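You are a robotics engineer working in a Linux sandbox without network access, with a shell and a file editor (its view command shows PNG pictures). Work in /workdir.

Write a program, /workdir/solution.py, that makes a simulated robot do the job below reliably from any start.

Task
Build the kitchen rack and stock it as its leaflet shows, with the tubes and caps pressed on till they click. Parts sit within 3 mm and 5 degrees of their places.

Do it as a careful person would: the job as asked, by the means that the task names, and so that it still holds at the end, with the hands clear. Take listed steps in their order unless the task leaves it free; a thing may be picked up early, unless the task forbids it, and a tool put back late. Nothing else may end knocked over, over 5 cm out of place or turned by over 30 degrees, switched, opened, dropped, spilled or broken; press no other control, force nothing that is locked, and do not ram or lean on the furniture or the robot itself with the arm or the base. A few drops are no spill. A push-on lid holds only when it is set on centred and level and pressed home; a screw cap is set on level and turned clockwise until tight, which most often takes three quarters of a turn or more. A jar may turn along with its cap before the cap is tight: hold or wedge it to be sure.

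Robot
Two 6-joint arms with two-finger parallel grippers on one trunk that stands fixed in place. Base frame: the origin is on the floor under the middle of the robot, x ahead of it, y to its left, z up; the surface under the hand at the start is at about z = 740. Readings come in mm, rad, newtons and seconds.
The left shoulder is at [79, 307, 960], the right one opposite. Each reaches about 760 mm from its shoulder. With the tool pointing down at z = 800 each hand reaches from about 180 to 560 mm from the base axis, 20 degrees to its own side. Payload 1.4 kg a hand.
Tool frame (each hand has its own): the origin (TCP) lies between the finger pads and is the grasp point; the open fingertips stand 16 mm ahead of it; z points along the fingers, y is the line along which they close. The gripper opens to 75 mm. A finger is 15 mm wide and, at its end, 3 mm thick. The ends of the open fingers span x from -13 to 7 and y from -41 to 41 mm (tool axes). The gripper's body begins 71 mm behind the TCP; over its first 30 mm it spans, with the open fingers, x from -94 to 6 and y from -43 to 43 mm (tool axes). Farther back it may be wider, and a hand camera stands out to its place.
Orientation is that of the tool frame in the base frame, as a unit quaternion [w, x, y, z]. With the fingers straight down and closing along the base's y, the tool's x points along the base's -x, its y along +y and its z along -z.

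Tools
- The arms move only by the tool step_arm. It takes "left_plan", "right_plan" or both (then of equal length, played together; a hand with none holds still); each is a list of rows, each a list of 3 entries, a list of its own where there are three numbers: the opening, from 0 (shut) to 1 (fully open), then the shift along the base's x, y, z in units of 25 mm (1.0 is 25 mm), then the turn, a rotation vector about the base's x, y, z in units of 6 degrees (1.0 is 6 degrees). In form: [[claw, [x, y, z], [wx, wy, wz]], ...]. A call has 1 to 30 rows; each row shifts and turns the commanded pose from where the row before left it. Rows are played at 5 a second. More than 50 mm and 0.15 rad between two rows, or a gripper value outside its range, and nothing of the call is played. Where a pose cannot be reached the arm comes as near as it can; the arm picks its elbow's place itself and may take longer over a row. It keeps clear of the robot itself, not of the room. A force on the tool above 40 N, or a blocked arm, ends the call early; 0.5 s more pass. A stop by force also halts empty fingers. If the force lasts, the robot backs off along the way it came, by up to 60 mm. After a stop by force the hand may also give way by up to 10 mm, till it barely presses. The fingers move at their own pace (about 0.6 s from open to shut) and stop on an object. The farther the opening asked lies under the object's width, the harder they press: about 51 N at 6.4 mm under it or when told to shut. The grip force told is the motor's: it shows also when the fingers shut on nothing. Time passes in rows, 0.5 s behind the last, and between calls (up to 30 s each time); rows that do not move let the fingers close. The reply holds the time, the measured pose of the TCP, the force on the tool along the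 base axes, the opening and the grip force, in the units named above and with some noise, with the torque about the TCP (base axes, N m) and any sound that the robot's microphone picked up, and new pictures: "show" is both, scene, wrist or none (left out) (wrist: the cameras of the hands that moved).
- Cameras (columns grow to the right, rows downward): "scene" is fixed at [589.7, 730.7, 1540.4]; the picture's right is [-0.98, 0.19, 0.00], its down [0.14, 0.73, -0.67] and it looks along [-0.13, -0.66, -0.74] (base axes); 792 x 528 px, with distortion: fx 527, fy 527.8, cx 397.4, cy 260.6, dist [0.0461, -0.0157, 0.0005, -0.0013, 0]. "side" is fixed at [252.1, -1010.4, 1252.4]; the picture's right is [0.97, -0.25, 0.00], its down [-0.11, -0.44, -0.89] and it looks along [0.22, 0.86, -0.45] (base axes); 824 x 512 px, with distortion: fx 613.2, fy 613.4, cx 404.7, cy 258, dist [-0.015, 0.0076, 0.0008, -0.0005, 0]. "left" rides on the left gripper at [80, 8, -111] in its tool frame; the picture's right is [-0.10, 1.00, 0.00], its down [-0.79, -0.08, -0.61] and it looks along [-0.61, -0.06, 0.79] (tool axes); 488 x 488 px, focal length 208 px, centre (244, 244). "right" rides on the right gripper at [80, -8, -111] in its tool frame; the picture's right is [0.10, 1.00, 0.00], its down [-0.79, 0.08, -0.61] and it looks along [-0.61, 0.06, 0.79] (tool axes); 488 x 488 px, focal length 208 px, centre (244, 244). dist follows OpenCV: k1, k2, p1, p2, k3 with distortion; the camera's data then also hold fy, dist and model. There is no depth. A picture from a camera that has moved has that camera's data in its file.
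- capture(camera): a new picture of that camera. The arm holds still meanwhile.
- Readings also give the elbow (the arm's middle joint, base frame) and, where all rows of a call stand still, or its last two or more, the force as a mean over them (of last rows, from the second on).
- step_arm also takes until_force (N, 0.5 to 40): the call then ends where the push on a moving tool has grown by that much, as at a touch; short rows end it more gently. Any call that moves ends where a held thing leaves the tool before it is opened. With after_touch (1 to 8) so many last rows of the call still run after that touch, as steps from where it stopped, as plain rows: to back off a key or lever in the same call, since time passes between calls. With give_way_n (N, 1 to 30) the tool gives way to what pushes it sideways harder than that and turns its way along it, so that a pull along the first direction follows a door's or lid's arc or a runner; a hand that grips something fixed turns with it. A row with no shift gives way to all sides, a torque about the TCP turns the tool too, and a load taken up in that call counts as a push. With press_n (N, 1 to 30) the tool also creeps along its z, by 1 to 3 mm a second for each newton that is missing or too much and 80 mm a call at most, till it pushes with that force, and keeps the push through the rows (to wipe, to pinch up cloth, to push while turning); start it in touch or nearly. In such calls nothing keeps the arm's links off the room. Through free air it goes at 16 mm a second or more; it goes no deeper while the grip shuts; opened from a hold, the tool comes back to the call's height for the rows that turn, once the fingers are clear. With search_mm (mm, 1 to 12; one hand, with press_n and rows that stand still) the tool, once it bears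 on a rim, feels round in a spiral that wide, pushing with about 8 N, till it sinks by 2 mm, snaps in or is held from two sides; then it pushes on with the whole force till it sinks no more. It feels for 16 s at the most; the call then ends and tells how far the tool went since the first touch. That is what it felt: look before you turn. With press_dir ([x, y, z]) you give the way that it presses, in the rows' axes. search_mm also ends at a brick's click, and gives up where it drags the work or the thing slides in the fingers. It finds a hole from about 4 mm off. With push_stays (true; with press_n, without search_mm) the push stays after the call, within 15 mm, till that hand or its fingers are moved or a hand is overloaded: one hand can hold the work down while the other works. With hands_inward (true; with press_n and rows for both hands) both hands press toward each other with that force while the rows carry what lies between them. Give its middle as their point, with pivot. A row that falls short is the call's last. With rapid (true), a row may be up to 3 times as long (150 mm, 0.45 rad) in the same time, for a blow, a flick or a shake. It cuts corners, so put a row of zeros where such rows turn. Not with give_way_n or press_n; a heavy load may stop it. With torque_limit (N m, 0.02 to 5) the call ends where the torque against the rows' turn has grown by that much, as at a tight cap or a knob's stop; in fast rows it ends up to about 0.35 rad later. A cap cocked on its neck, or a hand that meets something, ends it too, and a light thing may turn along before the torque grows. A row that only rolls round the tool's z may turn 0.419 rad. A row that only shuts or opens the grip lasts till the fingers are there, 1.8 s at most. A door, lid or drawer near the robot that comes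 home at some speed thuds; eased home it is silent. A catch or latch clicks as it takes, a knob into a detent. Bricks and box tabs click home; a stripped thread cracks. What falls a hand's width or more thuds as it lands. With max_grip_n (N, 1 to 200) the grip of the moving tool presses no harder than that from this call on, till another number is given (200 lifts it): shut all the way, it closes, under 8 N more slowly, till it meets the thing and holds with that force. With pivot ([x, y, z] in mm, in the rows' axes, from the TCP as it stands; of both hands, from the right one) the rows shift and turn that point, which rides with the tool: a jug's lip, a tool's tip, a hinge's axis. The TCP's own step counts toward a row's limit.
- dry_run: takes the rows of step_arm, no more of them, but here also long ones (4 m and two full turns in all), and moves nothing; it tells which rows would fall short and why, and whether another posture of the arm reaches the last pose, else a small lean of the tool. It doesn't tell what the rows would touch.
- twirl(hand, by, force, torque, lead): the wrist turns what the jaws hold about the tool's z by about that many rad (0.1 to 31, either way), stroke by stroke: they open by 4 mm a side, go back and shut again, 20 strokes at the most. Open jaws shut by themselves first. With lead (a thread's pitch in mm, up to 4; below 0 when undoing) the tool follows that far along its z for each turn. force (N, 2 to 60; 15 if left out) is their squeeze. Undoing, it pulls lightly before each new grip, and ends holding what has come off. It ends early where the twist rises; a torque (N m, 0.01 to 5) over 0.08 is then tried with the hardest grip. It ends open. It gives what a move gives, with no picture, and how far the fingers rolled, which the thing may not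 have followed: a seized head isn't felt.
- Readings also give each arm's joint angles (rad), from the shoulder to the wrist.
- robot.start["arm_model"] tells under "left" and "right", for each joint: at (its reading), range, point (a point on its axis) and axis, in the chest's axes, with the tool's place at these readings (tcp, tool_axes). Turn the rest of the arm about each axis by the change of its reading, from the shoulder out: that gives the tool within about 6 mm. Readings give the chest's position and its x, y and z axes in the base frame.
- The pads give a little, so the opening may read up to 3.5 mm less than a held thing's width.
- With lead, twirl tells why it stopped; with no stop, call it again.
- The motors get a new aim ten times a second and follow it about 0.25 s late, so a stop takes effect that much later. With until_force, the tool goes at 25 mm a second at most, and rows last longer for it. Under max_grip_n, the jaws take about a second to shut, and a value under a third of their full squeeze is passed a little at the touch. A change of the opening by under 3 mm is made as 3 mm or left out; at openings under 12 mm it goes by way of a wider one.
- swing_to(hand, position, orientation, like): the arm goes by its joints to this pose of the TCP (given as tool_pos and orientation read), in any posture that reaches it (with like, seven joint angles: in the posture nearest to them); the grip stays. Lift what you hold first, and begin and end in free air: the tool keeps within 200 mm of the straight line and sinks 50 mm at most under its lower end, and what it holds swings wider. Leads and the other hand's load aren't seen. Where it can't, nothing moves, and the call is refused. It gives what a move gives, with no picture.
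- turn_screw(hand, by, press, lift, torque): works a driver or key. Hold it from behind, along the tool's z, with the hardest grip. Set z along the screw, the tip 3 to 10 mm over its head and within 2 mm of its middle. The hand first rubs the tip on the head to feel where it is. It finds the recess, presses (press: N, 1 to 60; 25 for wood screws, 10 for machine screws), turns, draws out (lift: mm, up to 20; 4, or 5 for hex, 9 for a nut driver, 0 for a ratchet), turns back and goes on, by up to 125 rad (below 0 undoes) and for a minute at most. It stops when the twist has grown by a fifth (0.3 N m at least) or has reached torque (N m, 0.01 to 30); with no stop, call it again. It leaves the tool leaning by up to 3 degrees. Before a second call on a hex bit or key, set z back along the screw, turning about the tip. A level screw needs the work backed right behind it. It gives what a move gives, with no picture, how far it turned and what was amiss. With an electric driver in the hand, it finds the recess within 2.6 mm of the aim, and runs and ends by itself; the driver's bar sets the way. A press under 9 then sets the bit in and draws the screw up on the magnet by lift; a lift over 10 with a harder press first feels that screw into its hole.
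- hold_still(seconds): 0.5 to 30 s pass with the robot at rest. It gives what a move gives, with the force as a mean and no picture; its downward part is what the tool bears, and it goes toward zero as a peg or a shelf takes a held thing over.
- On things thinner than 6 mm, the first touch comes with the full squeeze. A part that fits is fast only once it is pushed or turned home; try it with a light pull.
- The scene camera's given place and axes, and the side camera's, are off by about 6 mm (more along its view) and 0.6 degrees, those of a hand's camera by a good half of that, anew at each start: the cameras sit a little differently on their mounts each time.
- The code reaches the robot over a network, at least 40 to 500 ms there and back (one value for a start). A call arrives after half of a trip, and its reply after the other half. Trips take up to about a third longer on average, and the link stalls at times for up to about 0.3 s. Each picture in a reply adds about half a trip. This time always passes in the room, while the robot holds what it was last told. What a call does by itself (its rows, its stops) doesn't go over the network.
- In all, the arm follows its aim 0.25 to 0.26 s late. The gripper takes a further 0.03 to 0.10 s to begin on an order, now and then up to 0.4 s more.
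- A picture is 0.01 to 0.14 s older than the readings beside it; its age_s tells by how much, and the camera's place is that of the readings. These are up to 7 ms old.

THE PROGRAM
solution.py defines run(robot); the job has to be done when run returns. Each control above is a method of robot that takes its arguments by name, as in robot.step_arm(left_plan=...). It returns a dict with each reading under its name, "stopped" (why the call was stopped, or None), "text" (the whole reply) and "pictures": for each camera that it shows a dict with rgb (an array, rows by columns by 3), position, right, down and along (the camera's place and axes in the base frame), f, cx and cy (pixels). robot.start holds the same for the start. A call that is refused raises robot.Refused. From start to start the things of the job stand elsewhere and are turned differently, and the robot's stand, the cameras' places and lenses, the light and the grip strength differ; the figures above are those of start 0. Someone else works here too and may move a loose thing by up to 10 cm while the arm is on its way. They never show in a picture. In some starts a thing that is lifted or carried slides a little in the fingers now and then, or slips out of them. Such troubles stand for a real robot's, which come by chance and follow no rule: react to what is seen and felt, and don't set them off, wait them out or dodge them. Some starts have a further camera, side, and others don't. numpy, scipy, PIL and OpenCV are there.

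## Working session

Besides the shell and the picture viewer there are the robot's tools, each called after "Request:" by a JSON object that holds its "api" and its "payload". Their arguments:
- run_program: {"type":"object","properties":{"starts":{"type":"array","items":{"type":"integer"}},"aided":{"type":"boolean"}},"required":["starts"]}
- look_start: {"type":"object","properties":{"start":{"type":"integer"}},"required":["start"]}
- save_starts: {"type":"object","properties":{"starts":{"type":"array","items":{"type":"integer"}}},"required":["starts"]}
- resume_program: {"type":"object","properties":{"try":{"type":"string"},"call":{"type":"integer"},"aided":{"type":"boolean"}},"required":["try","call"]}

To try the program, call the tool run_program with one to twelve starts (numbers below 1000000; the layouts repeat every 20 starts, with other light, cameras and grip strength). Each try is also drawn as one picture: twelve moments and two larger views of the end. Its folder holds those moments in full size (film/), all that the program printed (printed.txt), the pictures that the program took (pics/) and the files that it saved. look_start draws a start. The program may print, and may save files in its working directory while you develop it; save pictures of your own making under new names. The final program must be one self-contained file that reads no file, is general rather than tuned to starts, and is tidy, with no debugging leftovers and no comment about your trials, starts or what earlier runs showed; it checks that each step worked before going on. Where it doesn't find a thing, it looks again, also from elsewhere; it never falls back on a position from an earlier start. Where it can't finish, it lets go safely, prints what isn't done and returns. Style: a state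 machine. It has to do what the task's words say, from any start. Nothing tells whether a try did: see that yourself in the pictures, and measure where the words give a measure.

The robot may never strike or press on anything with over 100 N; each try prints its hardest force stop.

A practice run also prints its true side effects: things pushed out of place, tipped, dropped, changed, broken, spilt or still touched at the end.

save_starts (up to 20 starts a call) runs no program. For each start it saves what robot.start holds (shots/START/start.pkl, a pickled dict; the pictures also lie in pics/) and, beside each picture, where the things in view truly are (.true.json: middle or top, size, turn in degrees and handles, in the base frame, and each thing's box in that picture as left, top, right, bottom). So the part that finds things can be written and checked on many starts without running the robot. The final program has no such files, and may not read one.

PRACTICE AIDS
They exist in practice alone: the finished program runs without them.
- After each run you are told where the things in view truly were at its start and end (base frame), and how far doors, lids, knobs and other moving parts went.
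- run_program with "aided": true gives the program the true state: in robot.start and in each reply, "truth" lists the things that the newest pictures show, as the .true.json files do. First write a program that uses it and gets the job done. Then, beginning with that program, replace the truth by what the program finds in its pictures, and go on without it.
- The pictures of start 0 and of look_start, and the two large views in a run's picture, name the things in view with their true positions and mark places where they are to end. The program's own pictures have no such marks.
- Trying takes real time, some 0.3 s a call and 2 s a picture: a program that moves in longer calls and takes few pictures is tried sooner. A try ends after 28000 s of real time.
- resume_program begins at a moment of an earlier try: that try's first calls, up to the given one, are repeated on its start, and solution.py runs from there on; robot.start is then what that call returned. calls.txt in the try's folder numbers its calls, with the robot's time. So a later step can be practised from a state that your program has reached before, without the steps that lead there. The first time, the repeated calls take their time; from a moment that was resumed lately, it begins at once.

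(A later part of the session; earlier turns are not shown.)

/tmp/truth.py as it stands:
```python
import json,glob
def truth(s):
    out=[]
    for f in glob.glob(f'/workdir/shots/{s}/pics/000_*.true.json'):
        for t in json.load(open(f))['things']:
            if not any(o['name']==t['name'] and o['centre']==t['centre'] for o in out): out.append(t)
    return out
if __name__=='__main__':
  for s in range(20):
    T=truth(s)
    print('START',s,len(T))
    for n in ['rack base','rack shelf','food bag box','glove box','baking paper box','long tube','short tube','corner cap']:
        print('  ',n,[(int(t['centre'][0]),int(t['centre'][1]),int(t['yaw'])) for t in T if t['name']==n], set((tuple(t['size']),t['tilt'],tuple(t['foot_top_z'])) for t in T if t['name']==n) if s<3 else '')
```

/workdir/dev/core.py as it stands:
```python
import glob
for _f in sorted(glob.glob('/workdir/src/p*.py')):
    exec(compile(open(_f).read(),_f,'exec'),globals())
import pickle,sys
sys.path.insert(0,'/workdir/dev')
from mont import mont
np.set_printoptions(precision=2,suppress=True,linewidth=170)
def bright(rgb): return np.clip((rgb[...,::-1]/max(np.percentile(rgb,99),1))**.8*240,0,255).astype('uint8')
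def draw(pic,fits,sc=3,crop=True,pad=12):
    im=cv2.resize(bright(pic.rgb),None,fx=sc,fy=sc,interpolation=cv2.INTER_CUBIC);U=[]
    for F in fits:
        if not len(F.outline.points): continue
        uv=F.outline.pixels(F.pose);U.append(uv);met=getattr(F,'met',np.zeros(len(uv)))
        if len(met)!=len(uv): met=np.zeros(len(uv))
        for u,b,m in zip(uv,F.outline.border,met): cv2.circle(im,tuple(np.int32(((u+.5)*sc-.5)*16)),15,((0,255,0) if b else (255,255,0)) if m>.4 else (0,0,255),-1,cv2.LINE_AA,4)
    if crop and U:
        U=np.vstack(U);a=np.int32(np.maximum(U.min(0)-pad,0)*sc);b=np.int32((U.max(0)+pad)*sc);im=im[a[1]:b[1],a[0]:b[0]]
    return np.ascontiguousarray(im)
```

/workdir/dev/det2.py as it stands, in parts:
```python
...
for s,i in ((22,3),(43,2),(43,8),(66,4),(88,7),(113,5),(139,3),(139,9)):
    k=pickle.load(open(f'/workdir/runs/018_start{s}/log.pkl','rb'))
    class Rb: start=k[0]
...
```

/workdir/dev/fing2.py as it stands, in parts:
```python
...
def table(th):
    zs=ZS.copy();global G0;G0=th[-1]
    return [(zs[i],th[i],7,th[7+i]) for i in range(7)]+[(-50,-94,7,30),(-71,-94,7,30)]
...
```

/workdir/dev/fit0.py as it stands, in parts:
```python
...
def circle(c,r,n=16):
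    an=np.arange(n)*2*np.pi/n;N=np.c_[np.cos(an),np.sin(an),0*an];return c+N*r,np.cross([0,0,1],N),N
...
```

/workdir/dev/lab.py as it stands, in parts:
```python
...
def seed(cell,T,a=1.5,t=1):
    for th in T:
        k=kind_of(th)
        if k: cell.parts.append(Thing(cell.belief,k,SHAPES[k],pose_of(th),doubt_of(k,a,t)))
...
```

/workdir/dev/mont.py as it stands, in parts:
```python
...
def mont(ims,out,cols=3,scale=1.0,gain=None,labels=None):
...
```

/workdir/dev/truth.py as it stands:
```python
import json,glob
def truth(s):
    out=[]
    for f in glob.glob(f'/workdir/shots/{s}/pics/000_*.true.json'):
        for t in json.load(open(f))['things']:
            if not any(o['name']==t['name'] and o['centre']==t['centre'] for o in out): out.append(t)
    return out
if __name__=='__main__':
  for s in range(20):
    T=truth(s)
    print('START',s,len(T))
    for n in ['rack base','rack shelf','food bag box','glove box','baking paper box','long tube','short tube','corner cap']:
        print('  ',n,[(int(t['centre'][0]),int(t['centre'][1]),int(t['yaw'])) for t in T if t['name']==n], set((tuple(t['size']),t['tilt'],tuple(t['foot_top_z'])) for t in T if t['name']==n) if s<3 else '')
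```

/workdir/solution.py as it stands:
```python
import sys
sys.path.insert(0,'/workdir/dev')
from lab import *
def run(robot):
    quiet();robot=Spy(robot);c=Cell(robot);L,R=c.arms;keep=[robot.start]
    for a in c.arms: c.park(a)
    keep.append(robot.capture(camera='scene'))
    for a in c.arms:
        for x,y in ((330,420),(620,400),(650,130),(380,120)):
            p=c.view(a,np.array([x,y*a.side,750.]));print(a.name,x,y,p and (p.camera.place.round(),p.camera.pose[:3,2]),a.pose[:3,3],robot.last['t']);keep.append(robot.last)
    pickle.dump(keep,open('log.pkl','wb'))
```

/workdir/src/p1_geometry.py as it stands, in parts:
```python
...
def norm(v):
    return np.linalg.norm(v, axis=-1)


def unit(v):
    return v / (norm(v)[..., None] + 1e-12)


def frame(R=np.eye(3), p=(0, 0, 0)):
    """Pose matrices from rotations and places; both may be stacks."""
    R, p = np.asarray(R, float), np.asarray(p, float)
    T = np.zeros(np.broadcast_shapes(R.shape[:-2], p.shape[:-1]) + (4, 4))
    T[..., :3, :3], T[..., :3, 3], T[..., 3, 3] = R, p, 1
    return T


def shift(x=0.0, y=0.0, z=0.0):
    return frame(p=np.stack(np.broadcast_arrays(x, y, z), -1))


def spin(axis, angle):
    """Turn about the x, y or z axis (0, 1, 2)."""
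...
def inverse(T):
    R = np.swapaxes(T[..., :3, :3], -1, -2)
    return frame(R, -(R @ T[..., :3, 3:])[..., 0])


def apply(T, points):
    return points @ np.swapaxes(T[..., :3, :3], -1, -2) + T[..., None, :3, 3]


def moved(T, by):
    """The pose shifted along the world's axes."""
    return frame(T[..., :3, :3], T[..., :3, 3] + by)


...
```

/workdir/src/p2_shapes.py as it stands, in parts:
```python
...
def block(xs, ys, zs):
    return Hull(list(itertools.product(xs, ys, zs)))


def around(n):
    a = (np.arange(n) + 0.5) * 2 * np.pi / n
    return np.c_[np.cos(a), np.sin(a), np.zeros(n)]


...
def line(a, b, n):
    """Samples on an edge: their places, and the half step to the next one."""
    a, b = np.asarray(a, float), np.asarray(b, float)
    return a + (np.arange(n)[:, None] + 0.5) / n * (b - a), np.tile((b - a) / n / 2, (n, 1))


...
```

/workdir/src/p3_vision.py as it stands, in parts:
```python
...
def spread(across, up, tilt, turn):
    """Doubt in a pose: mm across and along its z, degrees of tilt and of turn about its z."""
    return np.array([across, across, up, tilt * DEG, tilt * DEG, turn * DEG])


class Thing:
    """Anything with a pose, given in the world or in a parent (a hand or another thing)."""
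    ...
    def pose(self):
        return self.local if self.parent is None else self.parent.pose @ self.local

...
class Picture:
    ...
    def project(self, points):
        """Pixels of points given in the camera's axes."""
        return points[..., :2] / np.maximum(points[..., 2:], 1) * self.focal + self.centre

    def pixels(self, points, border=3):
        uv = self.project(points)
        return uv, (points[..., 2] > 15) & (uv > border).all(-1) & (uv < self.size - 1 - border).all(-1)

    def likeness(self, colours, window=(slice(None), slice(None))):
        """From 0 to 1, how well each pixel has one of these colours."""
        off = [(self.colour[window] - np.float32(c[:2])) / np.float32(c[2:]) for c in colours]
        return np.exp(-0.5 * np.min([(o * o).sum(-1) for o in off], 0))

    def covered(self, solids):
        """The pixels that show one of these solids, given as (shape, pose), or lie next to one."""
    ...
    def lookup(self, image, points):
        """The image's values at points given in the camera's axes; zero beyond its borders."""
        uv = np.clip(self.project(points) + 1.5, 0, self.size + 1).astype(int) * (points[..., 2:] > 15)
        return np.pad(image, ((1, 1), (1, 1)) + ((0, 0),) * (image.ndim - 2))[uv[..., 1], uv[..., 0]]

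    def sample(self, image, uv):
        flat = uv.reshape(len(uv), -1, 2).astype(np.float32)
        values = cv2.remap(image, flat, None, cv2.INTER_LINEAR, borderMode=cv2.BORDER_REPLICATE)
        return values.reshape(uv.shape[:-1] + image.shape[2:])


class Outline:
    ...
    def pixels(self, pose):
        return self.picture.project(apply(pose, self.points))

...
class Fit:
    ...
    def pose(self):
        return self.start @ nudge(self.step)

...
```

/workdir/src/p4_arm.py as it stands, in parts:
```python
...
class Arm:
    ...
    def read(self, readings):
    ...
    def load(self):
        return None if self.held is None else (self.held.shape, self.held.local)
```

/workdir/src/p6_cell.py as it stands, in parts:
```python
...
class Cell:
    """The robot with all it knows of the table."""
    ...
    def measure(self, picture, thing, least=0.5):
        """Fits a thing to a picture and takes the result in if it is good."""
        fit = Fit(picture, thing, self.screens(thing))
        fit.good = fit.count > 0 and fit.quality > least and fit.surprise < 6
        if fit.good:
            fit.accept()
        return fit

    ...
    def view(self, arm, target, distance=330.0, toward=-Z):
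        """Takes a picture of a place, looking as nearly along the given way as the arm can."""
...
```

View /tmp/v.png

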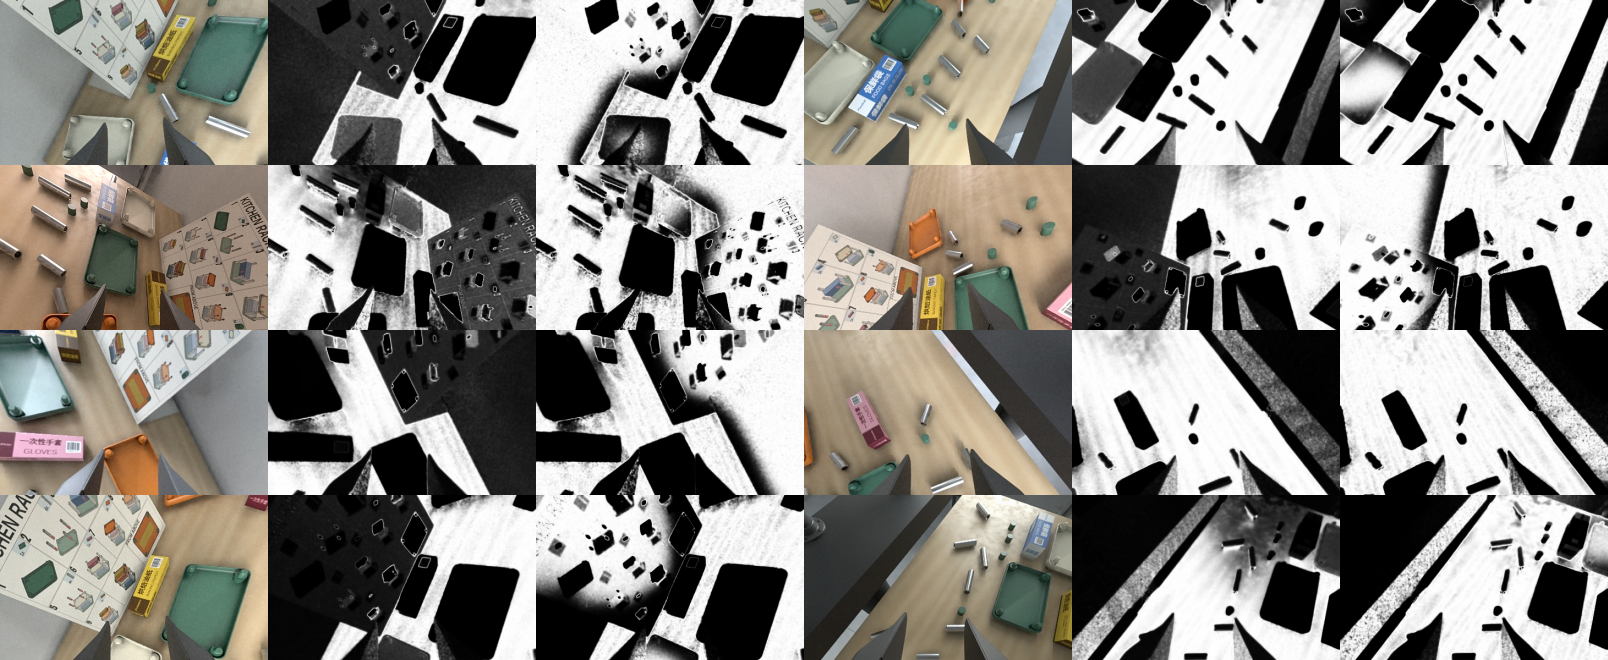

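```bash
cd /workdir; cat > src/p3z_finding.py <<'E'
# ---------------------------------------------------------------- finding parts

TABLE_GRID = np.mgrid[130:1000:8, -720:820:8, TABLE_Z:TABLE_Z + 1][..., 0].transpose(1, 2, 0)


def family(kind):
    return kind.split()[-1]


def resting(kind):
    """The pose in which a part lies on the table, over the origin."""
    if family(kind) == "tube":
        return shift(z=TABLE_Z + TUBE_RADIUS) @ spin(1, np.pi / 2)
    return shift(z=TABLE_Z - (SHAPES[kind].low[2] if kind != "base" else -BASE_PADS))


def lying_doubt(kind, across, turn):
    """Doubt in the pose of a part that rests on the table."""
    if family(kind) == "tube":
        return np.array([0.2, across, across, turn * DEG, 0.1 * DEG, 0.01 * DEG])
    return spread(across, 0.2, 0.05, 0.01 if kind == "cap" else turn)


class Colours:
    """Rates poses of one kind of part in a picture: its colours should fill it and the table's surround it."""

    def __init__(self, picture, kind, covered):
        self.picture, self.shape, self.to_camera = picture, SHAPES[kind], inverse(picture.camera.pose)
        wood, own = picture.likeness(WOOD), picture.likeness(self.shape.colours)
        if family(kind) == "tube":
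            own = np.minimum(1 - wood, picture.likeness(self.shape.colours * (1, 1, 2, 2)) * 1.5)
        self.layers = np.dstack([own, wood, np.ones_like(wood), picture.likeness(self.shape.colours[:1])]) * ~covered[..., None]
        self.body = self.shape.corners.copy()
        if family(kind) in ("base", "shelf"):
            self.body[:, 2] = np.clip(self.body[:, 2], 0, TRAY_RIM)
        low, high = self.body.min(0), self.body.max(0)
        self.middle, self.half = (low + high) / 2, (high - low) / 2
        self.core = self.middle + np.random.default_rng(0).uniform(-1, 1, (50, 3)) * (self.half - 3)
        corners = block(*zip(low - 3, high + 3)).points
        self.shell = np.vstack([line(p, q, int(norm(q - p) / norm(self.half) * 5) + 1)[0]
                                for p, q in itertools.combinations(corners, 2) if np.count_nonzero(p - q) == 1])

    def rate(self, poses):
        """A quick rating of many poses, with the part taken as a block."""
        poses = self.to_camera @ poses
        core, shell = (self.picture.lookup(self.layers, apply(poses, points)) for points in (self.core, self.shell))
        eye = inverse(poses)[..., None, :3, 3]
        t = (self.middle + np.array([-1, 1])[:, None, None, None] * self.half - eye) / (self.shell - eye + 1e-9)
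        beside = t.min(0).max(-1) > t.max(0).min(-1)
        core, shell = core.mean(-2), (shell * beside[..., None]).sum(-2) / (beside.sum(-1, keepdims=True) + 1e-9)
        filled, bordered = core[:, 0] / (core[:, 2] + 0.02), shell[:, 1] / (shell[:, 2] + 0.02)
        return (filled - 0.2) * bordered * np.minimum((core[:, 2] + shell[:, 2]) / 1.4, 1) * np.minimum(core[:, 3] * 5, 1)

    def judge(self, pose):
        """Of the true outline: how well it is filled, how well its worst side borders on the table, and the share in view."""
        picture, points = self.picture, apply(self.to_camera @ pose, self.body)
        outline = cv2.convexHull(np.float32(picture.project(points)))[:, 0].astype(float)
        ahead = np.roll(outline, -1, 0) - outline
        way = np.r_[0, np.cumsum(norm(ahead))]
        at = np.linspace(0, way[-1], 120, endpoint=False)
        edge = np.searchsorted(way, at, "right") - 1
        along = unit(ahead[edge])
        rim, out = outline[edge] + along * (at - way[edge])[:, None], along[:, ::-1] * (1, -1)
        centre = rim.mean(0)
        inside = centre + (rim - 1.5 * out - centre) * np.array([1, 0.85, 0.6, 0.3])[:, None, None]
        uv = np.concatenate([inside, rim + out * np.array([2.5, 4])[:, None, None]])
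        values = picture.sample(self.layers, uv) * ((uv > 0) & (uv < picture.size - 1)).all(-1, keepdims=True)
        core, shell = values[:4].mean(0), values[4:].mean(0)
        sides = np.maximum(out @ around(8)[:, :2].T, 0).T ** 4
        filled = core[:, 0].mean() / (core[:, 2].mean() + 0.02)
        ends = ((sides @ core[:, 0] + 0.5) / (sides @ core[:, 2] + 0.5)).min()
        bordered = (sides @ shell[:, 1] + 0.5) / (sides @ shell[:, 2] + 0.5)
        return filled, ends, shell[:, 1].mean() / (shell[:, 2].mean() + 0.02), bordered.min(), core[:, 2].mean() * (points[:, 2].min() > 15)

    def guesses(self, rest, most):
        """The likeliest poses of a part that lies in this way, best first."""
        shape, rng = self.shape, np.random.default_rng(0)
        rest = moved(rest, -apply(rest, self.middle[None])[0] * (1, 1, 0))
        step = 1 + int(shape.radius / 70)
        seeds = TABLE_GRID[::step, ::step].reshape(-1, 3) * (1, 1, 0)
        local = apply(self.to_camera, seeds + apply(rest, self.middle[None]))
        tint = self.picture.lookup(cv2.blur(self.layers, (3 * step ** 2,) * 2), local)
        near_table = self.picture.lookup(cv2.blur(self.layers[..., 1], (40 * step ** 2,) * 2), local)
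        seeds = seeds[(tint[:, 0] > 0.4) & (tint[:, 3] > 0.15) & (near_table > 0.1) & (norm(local) < 620)]
        turns = np.arange(12 if shape.radius > 28 or abs(rest[2, 2]) < 0.5 else 1) * np.pi / 12
        places = np.c_[np.repeat(seeds[:, :2], len(turns), 0), np.tile(turns, len(seeds))]

        def posed(places):
            return shift(places[..., 0], places[..., 1]) @ spin(2, places[..., 2]) @ rest

        rating, found = np.concatenate([self.rate(posed(p)) for p in np.array_split(places, len(places) // 1000 + 1)]), []
        while len(found) < most and rating.max(initial=0) > 0.12:
            best = places[rating.argmax()]
            rating[norm(places[:, :2] - best[:2]) < 0.6 * shape.radius] = 0
            for width in (1, 0.7, 0.4, 0.25):
                tries = np.vstack([best, best + rng.normal(size=(100, 3)) * (4 * step, 4 * step, 0.12) * width])
                rated = self.rate(posed(tries))
                best = tries[rated.argmax()]
            found.append((rated.max(), posed(best)))
        return sorted(found, key=lambda guess: -guess[0])
E
cat > src/p8_skills.py <<'E'
E
cat > dev/det1.py <<'E'
from lab import *
rows=[]
for s in map(int,sys.argv[2:]):
    k=pickle.load(open(f'/workdir/runs/018_start{s}/log.pkl','rb'))
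    class Rb: start=k[0]
    c=Cell(Rb);T=truth(s%20);seed(c,T,1,1)
    for a in c.arms: c.measure(c.picture(k[0],a.camera),a.fingers)
    probe=Thing(c.belief,'x',None,frame(),np.ones(6))
    for i in range(2,10):
        r=k[i]
        for a in c.arms: a.read(r)
        arm=c.arms[i>=6];p=c.picture(r,arm.camera)
        for t in sorted(c.parts,key=lambda t:-t.shape.radius)[:6]: c.measure(p,t)
        t0=time.time()
        for kind in SHAPES:
            big=SHAPES[kind].radius>60
            scr=[(t.shape,t.pose) for t in c.parts if t.shape.radius>60 and not big]+[(arm.fingers.shape,arm.fingers.pose)]
            C=Colours(p,kind,p.covered(scr))
            for rating,P in C.guesses(resting(kind),3 if big else 10):
                probe.shape=SHAPES[kind];probe.put(P,lying_doubt(kind,30,20));f=Fit(p,probe,scr,np.array([4,4,4,.08,.08,.08]));Q=p.camera.pose@f.pose
                near=min(c.parts,key=lambda t:norm(t.place-Q[:3,3]));d=norm(near.place-Q[:3,3])
                lab=1 if d<(9 if not big else 14) and near.kind==kind else 2 if d<30 and family(near.kind)==family(kind) else 0
                rows.append((s,i,kind,lab,rating,*C.judge(Q),f.quality,f.count,norm(f.pose[:3,3]),*Q[:2,3]))
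        print(s,i,round(time.time()-t0,1),end='; ')
pickle.dump(rows,open(f'/tmp/det{sys.argv[1]}.pkl','wb'))
E
cat > dev/det3.py <<'E'
from lab import *
rows=sum([pickle.load(open(f'/tmp/det{i}.pkl','rb')) for i in 'ab'],[])
ims=[];names='rate fill ends bord worst seen q'.split()
for kind in SHAPES:
  for a,b in ((6,2),(6,4),(6,1),(6,3))[:2] if 0 else ((6,2),(6,4) if SHAPES[kind].radius<60 else (6,3)):
    im=np.full((220,220,3),255,'uint8')
    for r in rows:
        if r[2]==kind and r[9]>.6:
            v=r[4:11];cv2.circle(im,(int(10+v[a]*200),int(210-v[b]*200)),2,[(0,0,255),(0,160,0),(255,0,0)][r[3]],-1)
    cv2.putText(im,f'{kind} {names[a]}/{names[b]}',(3,12),0,.4,(0,0,0));cv2.rectangle(im,(10,10),(210,210),(200,200,200));cv2.line(im,(110,10),(110,210),(220,220,220));cv2.line(im,(10,110),(210,110),(220,220,220));ims.append(im)
mont(ims,'/tmp/v.png',6)
E
cd dev; export OMP_NUM_THREADS=1 OPENBLAS_NUM_THREADS=1; (python det1.py a 22 43 66 & python det1.py b 88 113 139; wait); python det3.py
```

```text
88 2 2.0; 88 3 2.2; 88 4 2.2; 88 5 1.6; 88 6 2.1; 88 7 1.9; 88 8 2.2; 88 9 2.3; 113 2 2.0; 113 3 2.5; 113 4 2.3; 113 5 1.5; 113 6 2.0; 113 7 2.1; 113 8 2.2; 113 9 2.0; 139 2 1.9; 139 3 1.9; 139 4 1.8; 139 5 1.4; 139 6 1.7; 139 7 1.8; 139 8 1.7; 139 9 1.8; 22 2 1.9; 22 3 2.3; 22 4 2.4; 22 5 1.8; 22 6 2.2; 22 7 2.0; 22 8 2.6; 22 9 2.1; 43 2 2.0; 43 3 2.3; 43 4 2.3; 43 5 1.7; 43 6 1.9; 43 7 1.9; 43 8 1.9; 43 9 2.1; 66 2 1.9; 66 3 2.3; 66 4 2.1; 66 5 1.5; 66 6 1.7; 66 7 1.9; 66 8 2.2; 66 9 1.9; 
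```

View /tmp/v.png

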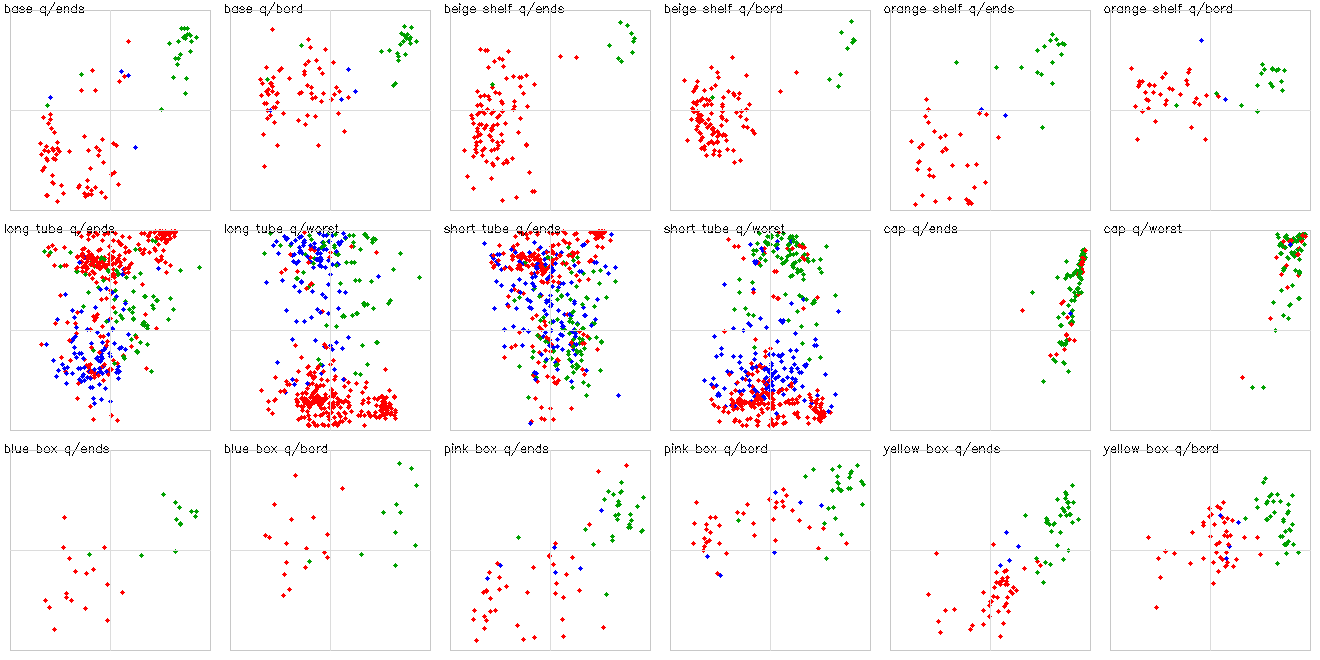

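```bash
cd /workdir/dev; cat > det4.py <<'E'
from lab import *
ims=[]
for s,i in ((22,2),(43,7),(66,5),(88,9),(113,2),(139,6)):
    k=pickle.load(open(f'/workdir/runs/018_start{s}/log.pkl','rb'))
    class Rb: start=k[0]
    c=Cell(Rb);T=truth(s%20);seed(c,T,1,1)
    for a in c.arms: c.measure(c.picture(k[0],a.camera),a.fingers)
    for j in range(2,i+1):
        for a in c.arms: a.read(k[j])
        arm=c.arms[j>=6];p=c.picture(k[j],arm.camera)
        for t in sorted(c.parts,key=lambda t:-t.shape.radius)[:6]: c.measure(p,t)
    scr=[(t.shape,t.pose) for t in c.parts if t.shape.radius>60]+[(arm.fingers.shape,arm.fingers.pose)]
    n=0
    for t in c.parts:
        if 'tube' in t.kind and n<3:
            f=Fit(p,t,scr);C=Colours(p,t.kind,p.covered(scr))
            if f.count<25: continue
            uv=f.outline.pixels(f.pose);m=np.int32((uv.min(0)+uv.max(0))/2);a=np.maximum(m-38,0)*3
            im=draw(p,[f],3,False)[a[1]:a[1]+228,a[0]:a[0]+228].copy();w=np.repeat(np.uint8(cv2.resize(p.likeness(WOOD),None,fx=3,fy=3)*255)[a[1]:a[1]+228,a[0]:a[0]+228,None],3,2)
            cv2.putText(im,f'{t.kind[0]} q{f.quality:.2f} '+str(np.round(C.judge(p.camera.pose@f.pose)[:4],2)),(2,12),0,.38,(0,255,255));ims+=[im,w];n+=1
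mont(ims[:24],'/tmp/v.png',6)
E
python det4.py
```

```text
(no output)
```

View /tmp/v.png

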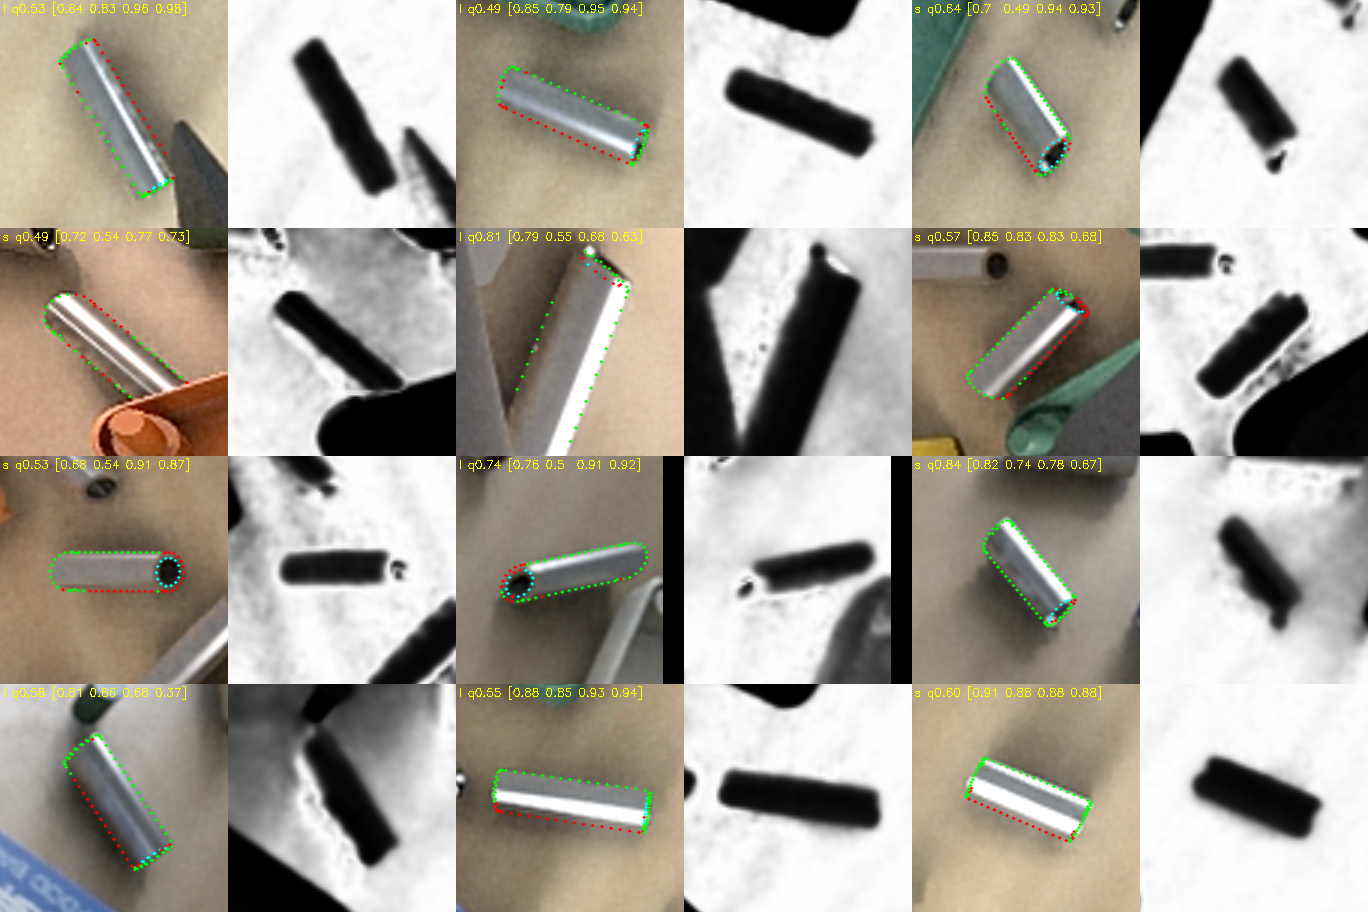

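```bash
cd /workdir/runs; ls 017_start19 013_start9; for f in 017_start19 013_start9; do echo == $f; cat $f/solution.py 2>/dev/null | head -70; done; head -c 1500 017_start19/calls.txt
```

```text
013_start9:
calls.txt
film
film.png
m.png
m01.png
m02.png
m03.png
m04.png
m05.png
m06.png
m07.png
m08.png
m09.png
m10.png
m11.png
m12.png
m13.png
m14.png
m15.png
m16.png
m17.png
m18.png
m19.png
pics
printed.txt
solution.py

017_start19:
calls.txt
film
film.png
log.txt
m.png
m01.png
m02.png
m03.png
m04.png
m05.png
m06.png
m07.png
m08.png
m09.png
m10.png
m11.png
m12.png
m13.png
m14.png
m15.png
m16.png
m17.png
m18.png
m19.png
m20.png
m21.png
m22.png
m23.png
m24.png
m25.png
pics
printed.txt
solution.py
== 017_start19
import sys
sys.path.insert(0,'/workdir/dev')
from lab import *
K=np.array([300,320,300,15,15,15.])
def run(robot):
    quiet();b=Lab(robot);c=b.c;L,R=c.arms;base=b.base;robot=b.robot;b.cal(L)
    goal=shift(255,20,743)@spin(2,-np.pi/2)
    S,E,g=b.plan(L,base,goal,False);b.pick(L,base,S,g,lift=70)
    T=lambda h:moved(goal@E.turn[g]@inverse(base.local),Z*h)
    c.travel(L,T(45));b.look(L,[base],'above');b.truthof(base)
    c.glide(L,T(10));b.look(L,[base],'low');c.glide(L,T(-1),hold=1);b.say(L,'down',T(0))
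    P=base.pose;c.play(L,claw=20,hold=2);L.held=None;base.put(goal@E.turn[g],doubt_of('base',3,2))
    c.glide(L,moved(L.pose,Z*60));b.look(L,[base],'released');b.truthof(base)
    box=part(c,'yellow box')[0];az=heading(box.place-(60,300,0))
    c.travel(L,view_pose(L,box.place,aimed(az,20*DEG),330),claw=0);b.look(L,[box],'far')
    c.travel(L,view_pose(L,box.place,aimed(az,45*DEG),260));b.look(L,[box],'far');b.truthof(box)
    def lead(cmd,F):
        q=joints_for(1,cmd)[0];return link_frames(1,q+jac(1,q,apply(cmd,np.array([[7,0,16.]]))[0])[:3].T@F/1000/K)[-1]
    for tag,off,F,roll,dz in (('top 9',8,9,0,0),('top 14',8,14,0,0),('hook',36,2,1,-6),('hook',36,2,1,-6)):
        out=box.pose[:3,1]*np.sign(box.pose[0,1])
        at=apply(box.pose,np.array([[25,0,40.],[-25,0,40]]));at=at[norm(at-(60,300,0)).argmin()]+out*off+Z*dz;az=heading(at-(60,300,0))
        if roll:
            Rr=aimed(az,58*DEG)@spin(2,-np.pi/2);P=frame(Rr[:3,:3],at-Rr[:3,:3]@(1,0,16))
        else:
            Rr=aimed(az,48*DEG);P=frame(Rr[:3,:3],at-Rr[:3,:3]@(7,0,16))
        print('=====',tag,'slack',L.joints(P)[1])
        c.travel(L,moved(P,Z*30));b.look(L,[box],'hover');c.glide(L,moved(P,Z*8));c.glide(L,P,hold=1);b.say(L,'touch',P)
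        cmd=L.command;d=-np.array([np.cos(az),np.sin(az),0]);F=-Z*F
        c.play(L,[lead(cmd,F/2),lead(cmd,F)],hold=1);b.say(L,'pressed',P)
        for i in range(2 if roll else 1):
            rows=[lead(moved(cmd,d*5*k),F) for k in range(1,6)];cmd=moved(cmd,d*25)
            c.play(L,rows,hold=1,show='wrist');b.say(L,'dragged',P);b.truthof(box)
        c.play(L,[cmd,moved(cmd,Z*20),moved(cmd,Z*50)],hold=1,show='wrist');b.truthof(box)
        x=tr(robot.last,b.name(box),box.place);box.put(pose_of(x),doubt_of('box',3,2));b.look(L,[box],'after')
    goal=shift(450,200,740)@spin(2,-np.pi/4)
    S,E,g=b.plan(L,box,goal,False);b.pick(L,box,S,g,force=8)
    c.play(L,hold=10,show='wrist');b.look(L,[box],'held');b.truthof(box)
    for f in (15,25):
        c.play(L,claw=0,hold=7,max_grip_n=f);b.say(L,f'grip {f}')
    T=lambda h:moved(goal@E.turn[g]@inverse(box.local),Z*h)
    c.glide(L,T(10));b.look(L,[box],'low');c.glide(L,T(-1),hold=1);b.say(L,'down',T(0));c.play(L,claw=75,hold=2);L.held=None;box.put(goal@E.turn[g],doubt_of('box',3,2))
    c.glide(L,moved(L.pose,Z*60));b.look(L,[box],'released');b.truthof(box)
== 013_start9
import sys
sys.path.insert(0,'/workdir/dev')
from lab import *
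K=np.array([80,80,80,40,15,15.])
def run(robot):
    b=Lab(robot);c=b.c;L,R=c.arms;base=b.base;robot=b.robot;b.cal(L)
    left=part(c,'long tube')
    for n,peg in enumerate((1,2)):
        goal=lambda:base.pose@shift(*PEGS[peg]+Z*60.5);print('goal',goal()[:3,3])
        plans=[(t,*b.plan(L,t,goal(),True)) for t in left]
        tube,S,E,g=min(plans,key=lambda p:p[1].cost[p[3]]+p[2].cost[p[3]]);left.remove(tube)
        b.pick(L,tube,S,g)
        T=lambda h:moved(goal()@E.turn[g]@inverse(tube.local),Z*h)
        c.travel(L,T(45));b.look(L,[base,tube],'above')
        c.glide(L,T(24));b.look(L,[base,tube],'above2')
        c.glide(L,T(18));c.settle(L,T(18));b.look(L,[base,tube],'ready')
        c.glide(L,T(8),hold=1);c.glide(L,T(1.5),hold=2);b.say(L,'on',T(0));rec(b,L)
        q0=joints_for(1,L.command)[0];J=jac(1,L.q,(L.reading@tube.local)[:3,3])
        for F in (5,10,14,18,22,26,30,34):
            c.play(L,[link_frames(1,q0+J[:3].T@(-Z*F)/1000/K)[-1]],hold=3,show='wrist' if F in(14,26) else 'none');b.say(L,f'F{F}',T(0));rec(b,L)
            if F in(14,26): b.truthof(tube,base)
            if robot.last['stopped'] or 'snap' in robot.last['text']: print(robot.last.keys());break
        c.play(L,blend(L.command,link_frames(1,q0)[-1],3),hold=1);b.say(L,'eased',T(0));rec(b,L)
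        b.look(L,[base,tube],'pressed');b.truthof(tube,base)
        c.play(L,claw=40,hold=2);L.held=None;tube.put(inverse(base.pose)@goal()@E.turn[g],spread(.3,3,.5,.01),base)
        c.glide(L,moved(L.pose,Z*45));b.look(L,[base,tube],'released');b.truthof(tube,base)
1 4.3 s step_arm
2 7.0 s step_arm
3 8.2 s step_arm
4 11.7 s step_arm
5 13.0 s step_arm
6 17.1 s step_arm
7 18.3 s step_arm
8 23.3 s step_arm
9 24.6 s step_arm
10 26.0 s step_arm
11 27.6 s step_arm
12 28.8 s step_arm
13 30.8 s step_arm
14 32.1 s step_arm
15 33.4 s step_arm
16 34.6 s step_arm
17 35.8 s step_arm
18 37.4 s step_arm
19 39.6 s step_arm
20 40.9 s step_arm
21 48.7 s step_arm
22 52.1 s step_arm
23 53.4 s step_arm
24 55.6 s step_arm
25 56.8 s step_arm
26 58.4 s step_arm
27 59.8 s step_arm
28 61.9 s step_arm
29 63.1 s step_arm
30 67.9 s step_arm
31 69.1 s step_arm
32 71.9 s step_arm
33 73.1 s step_arm
34 75.7 s step_arm
35 76.8 s step_arm
36 79.2 s step_arm
37 80.4 s step_arm
38 81.8 s step_arm
39 83.8 s step_arm
40 85.7 s step_arm
41 87.0 s step_arm
42 89.1 s step_arm
43 90.4 s step_arm
44 92.4 s step_arm
45 93.7 s step_arm
46 95.0 s step_arm
47 97.1 s step_arm
48 99.0 s step_arm
49 100.4 s step_arm
50 105.7 s step_arm
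51 107.0 s step_arm
52 109.0 s step_arm
53 110.3 s step_arm
54 111.7 s step_arm
55 113.8 s step_arm
56 115.9 s step_arm
57 117.8 s step_arm
58 119.1 s step_arm
59 121.1 s step_arm
60 122.3 s step_arm
61 124.4 s step_arm
62 125.7 s step_arm
63 127.1 s step_arm
64 129.1 s step_arm
65 131.2 s step_arm
66 133.1 s step_arm
67 134.5 s step_arm
68 141.9 s step_arm
69 142.9 s step_arm
70 144.2 s step_arm
71 145.6 s step_arm
72 147.2 s step_arm
73 148.5 s step_arm
74 150.5 s step_arm
75 151.8 s step_arm
76 153.1 s step_arm
77 154.3 s step_arm
78 155.5 s step_arm
```

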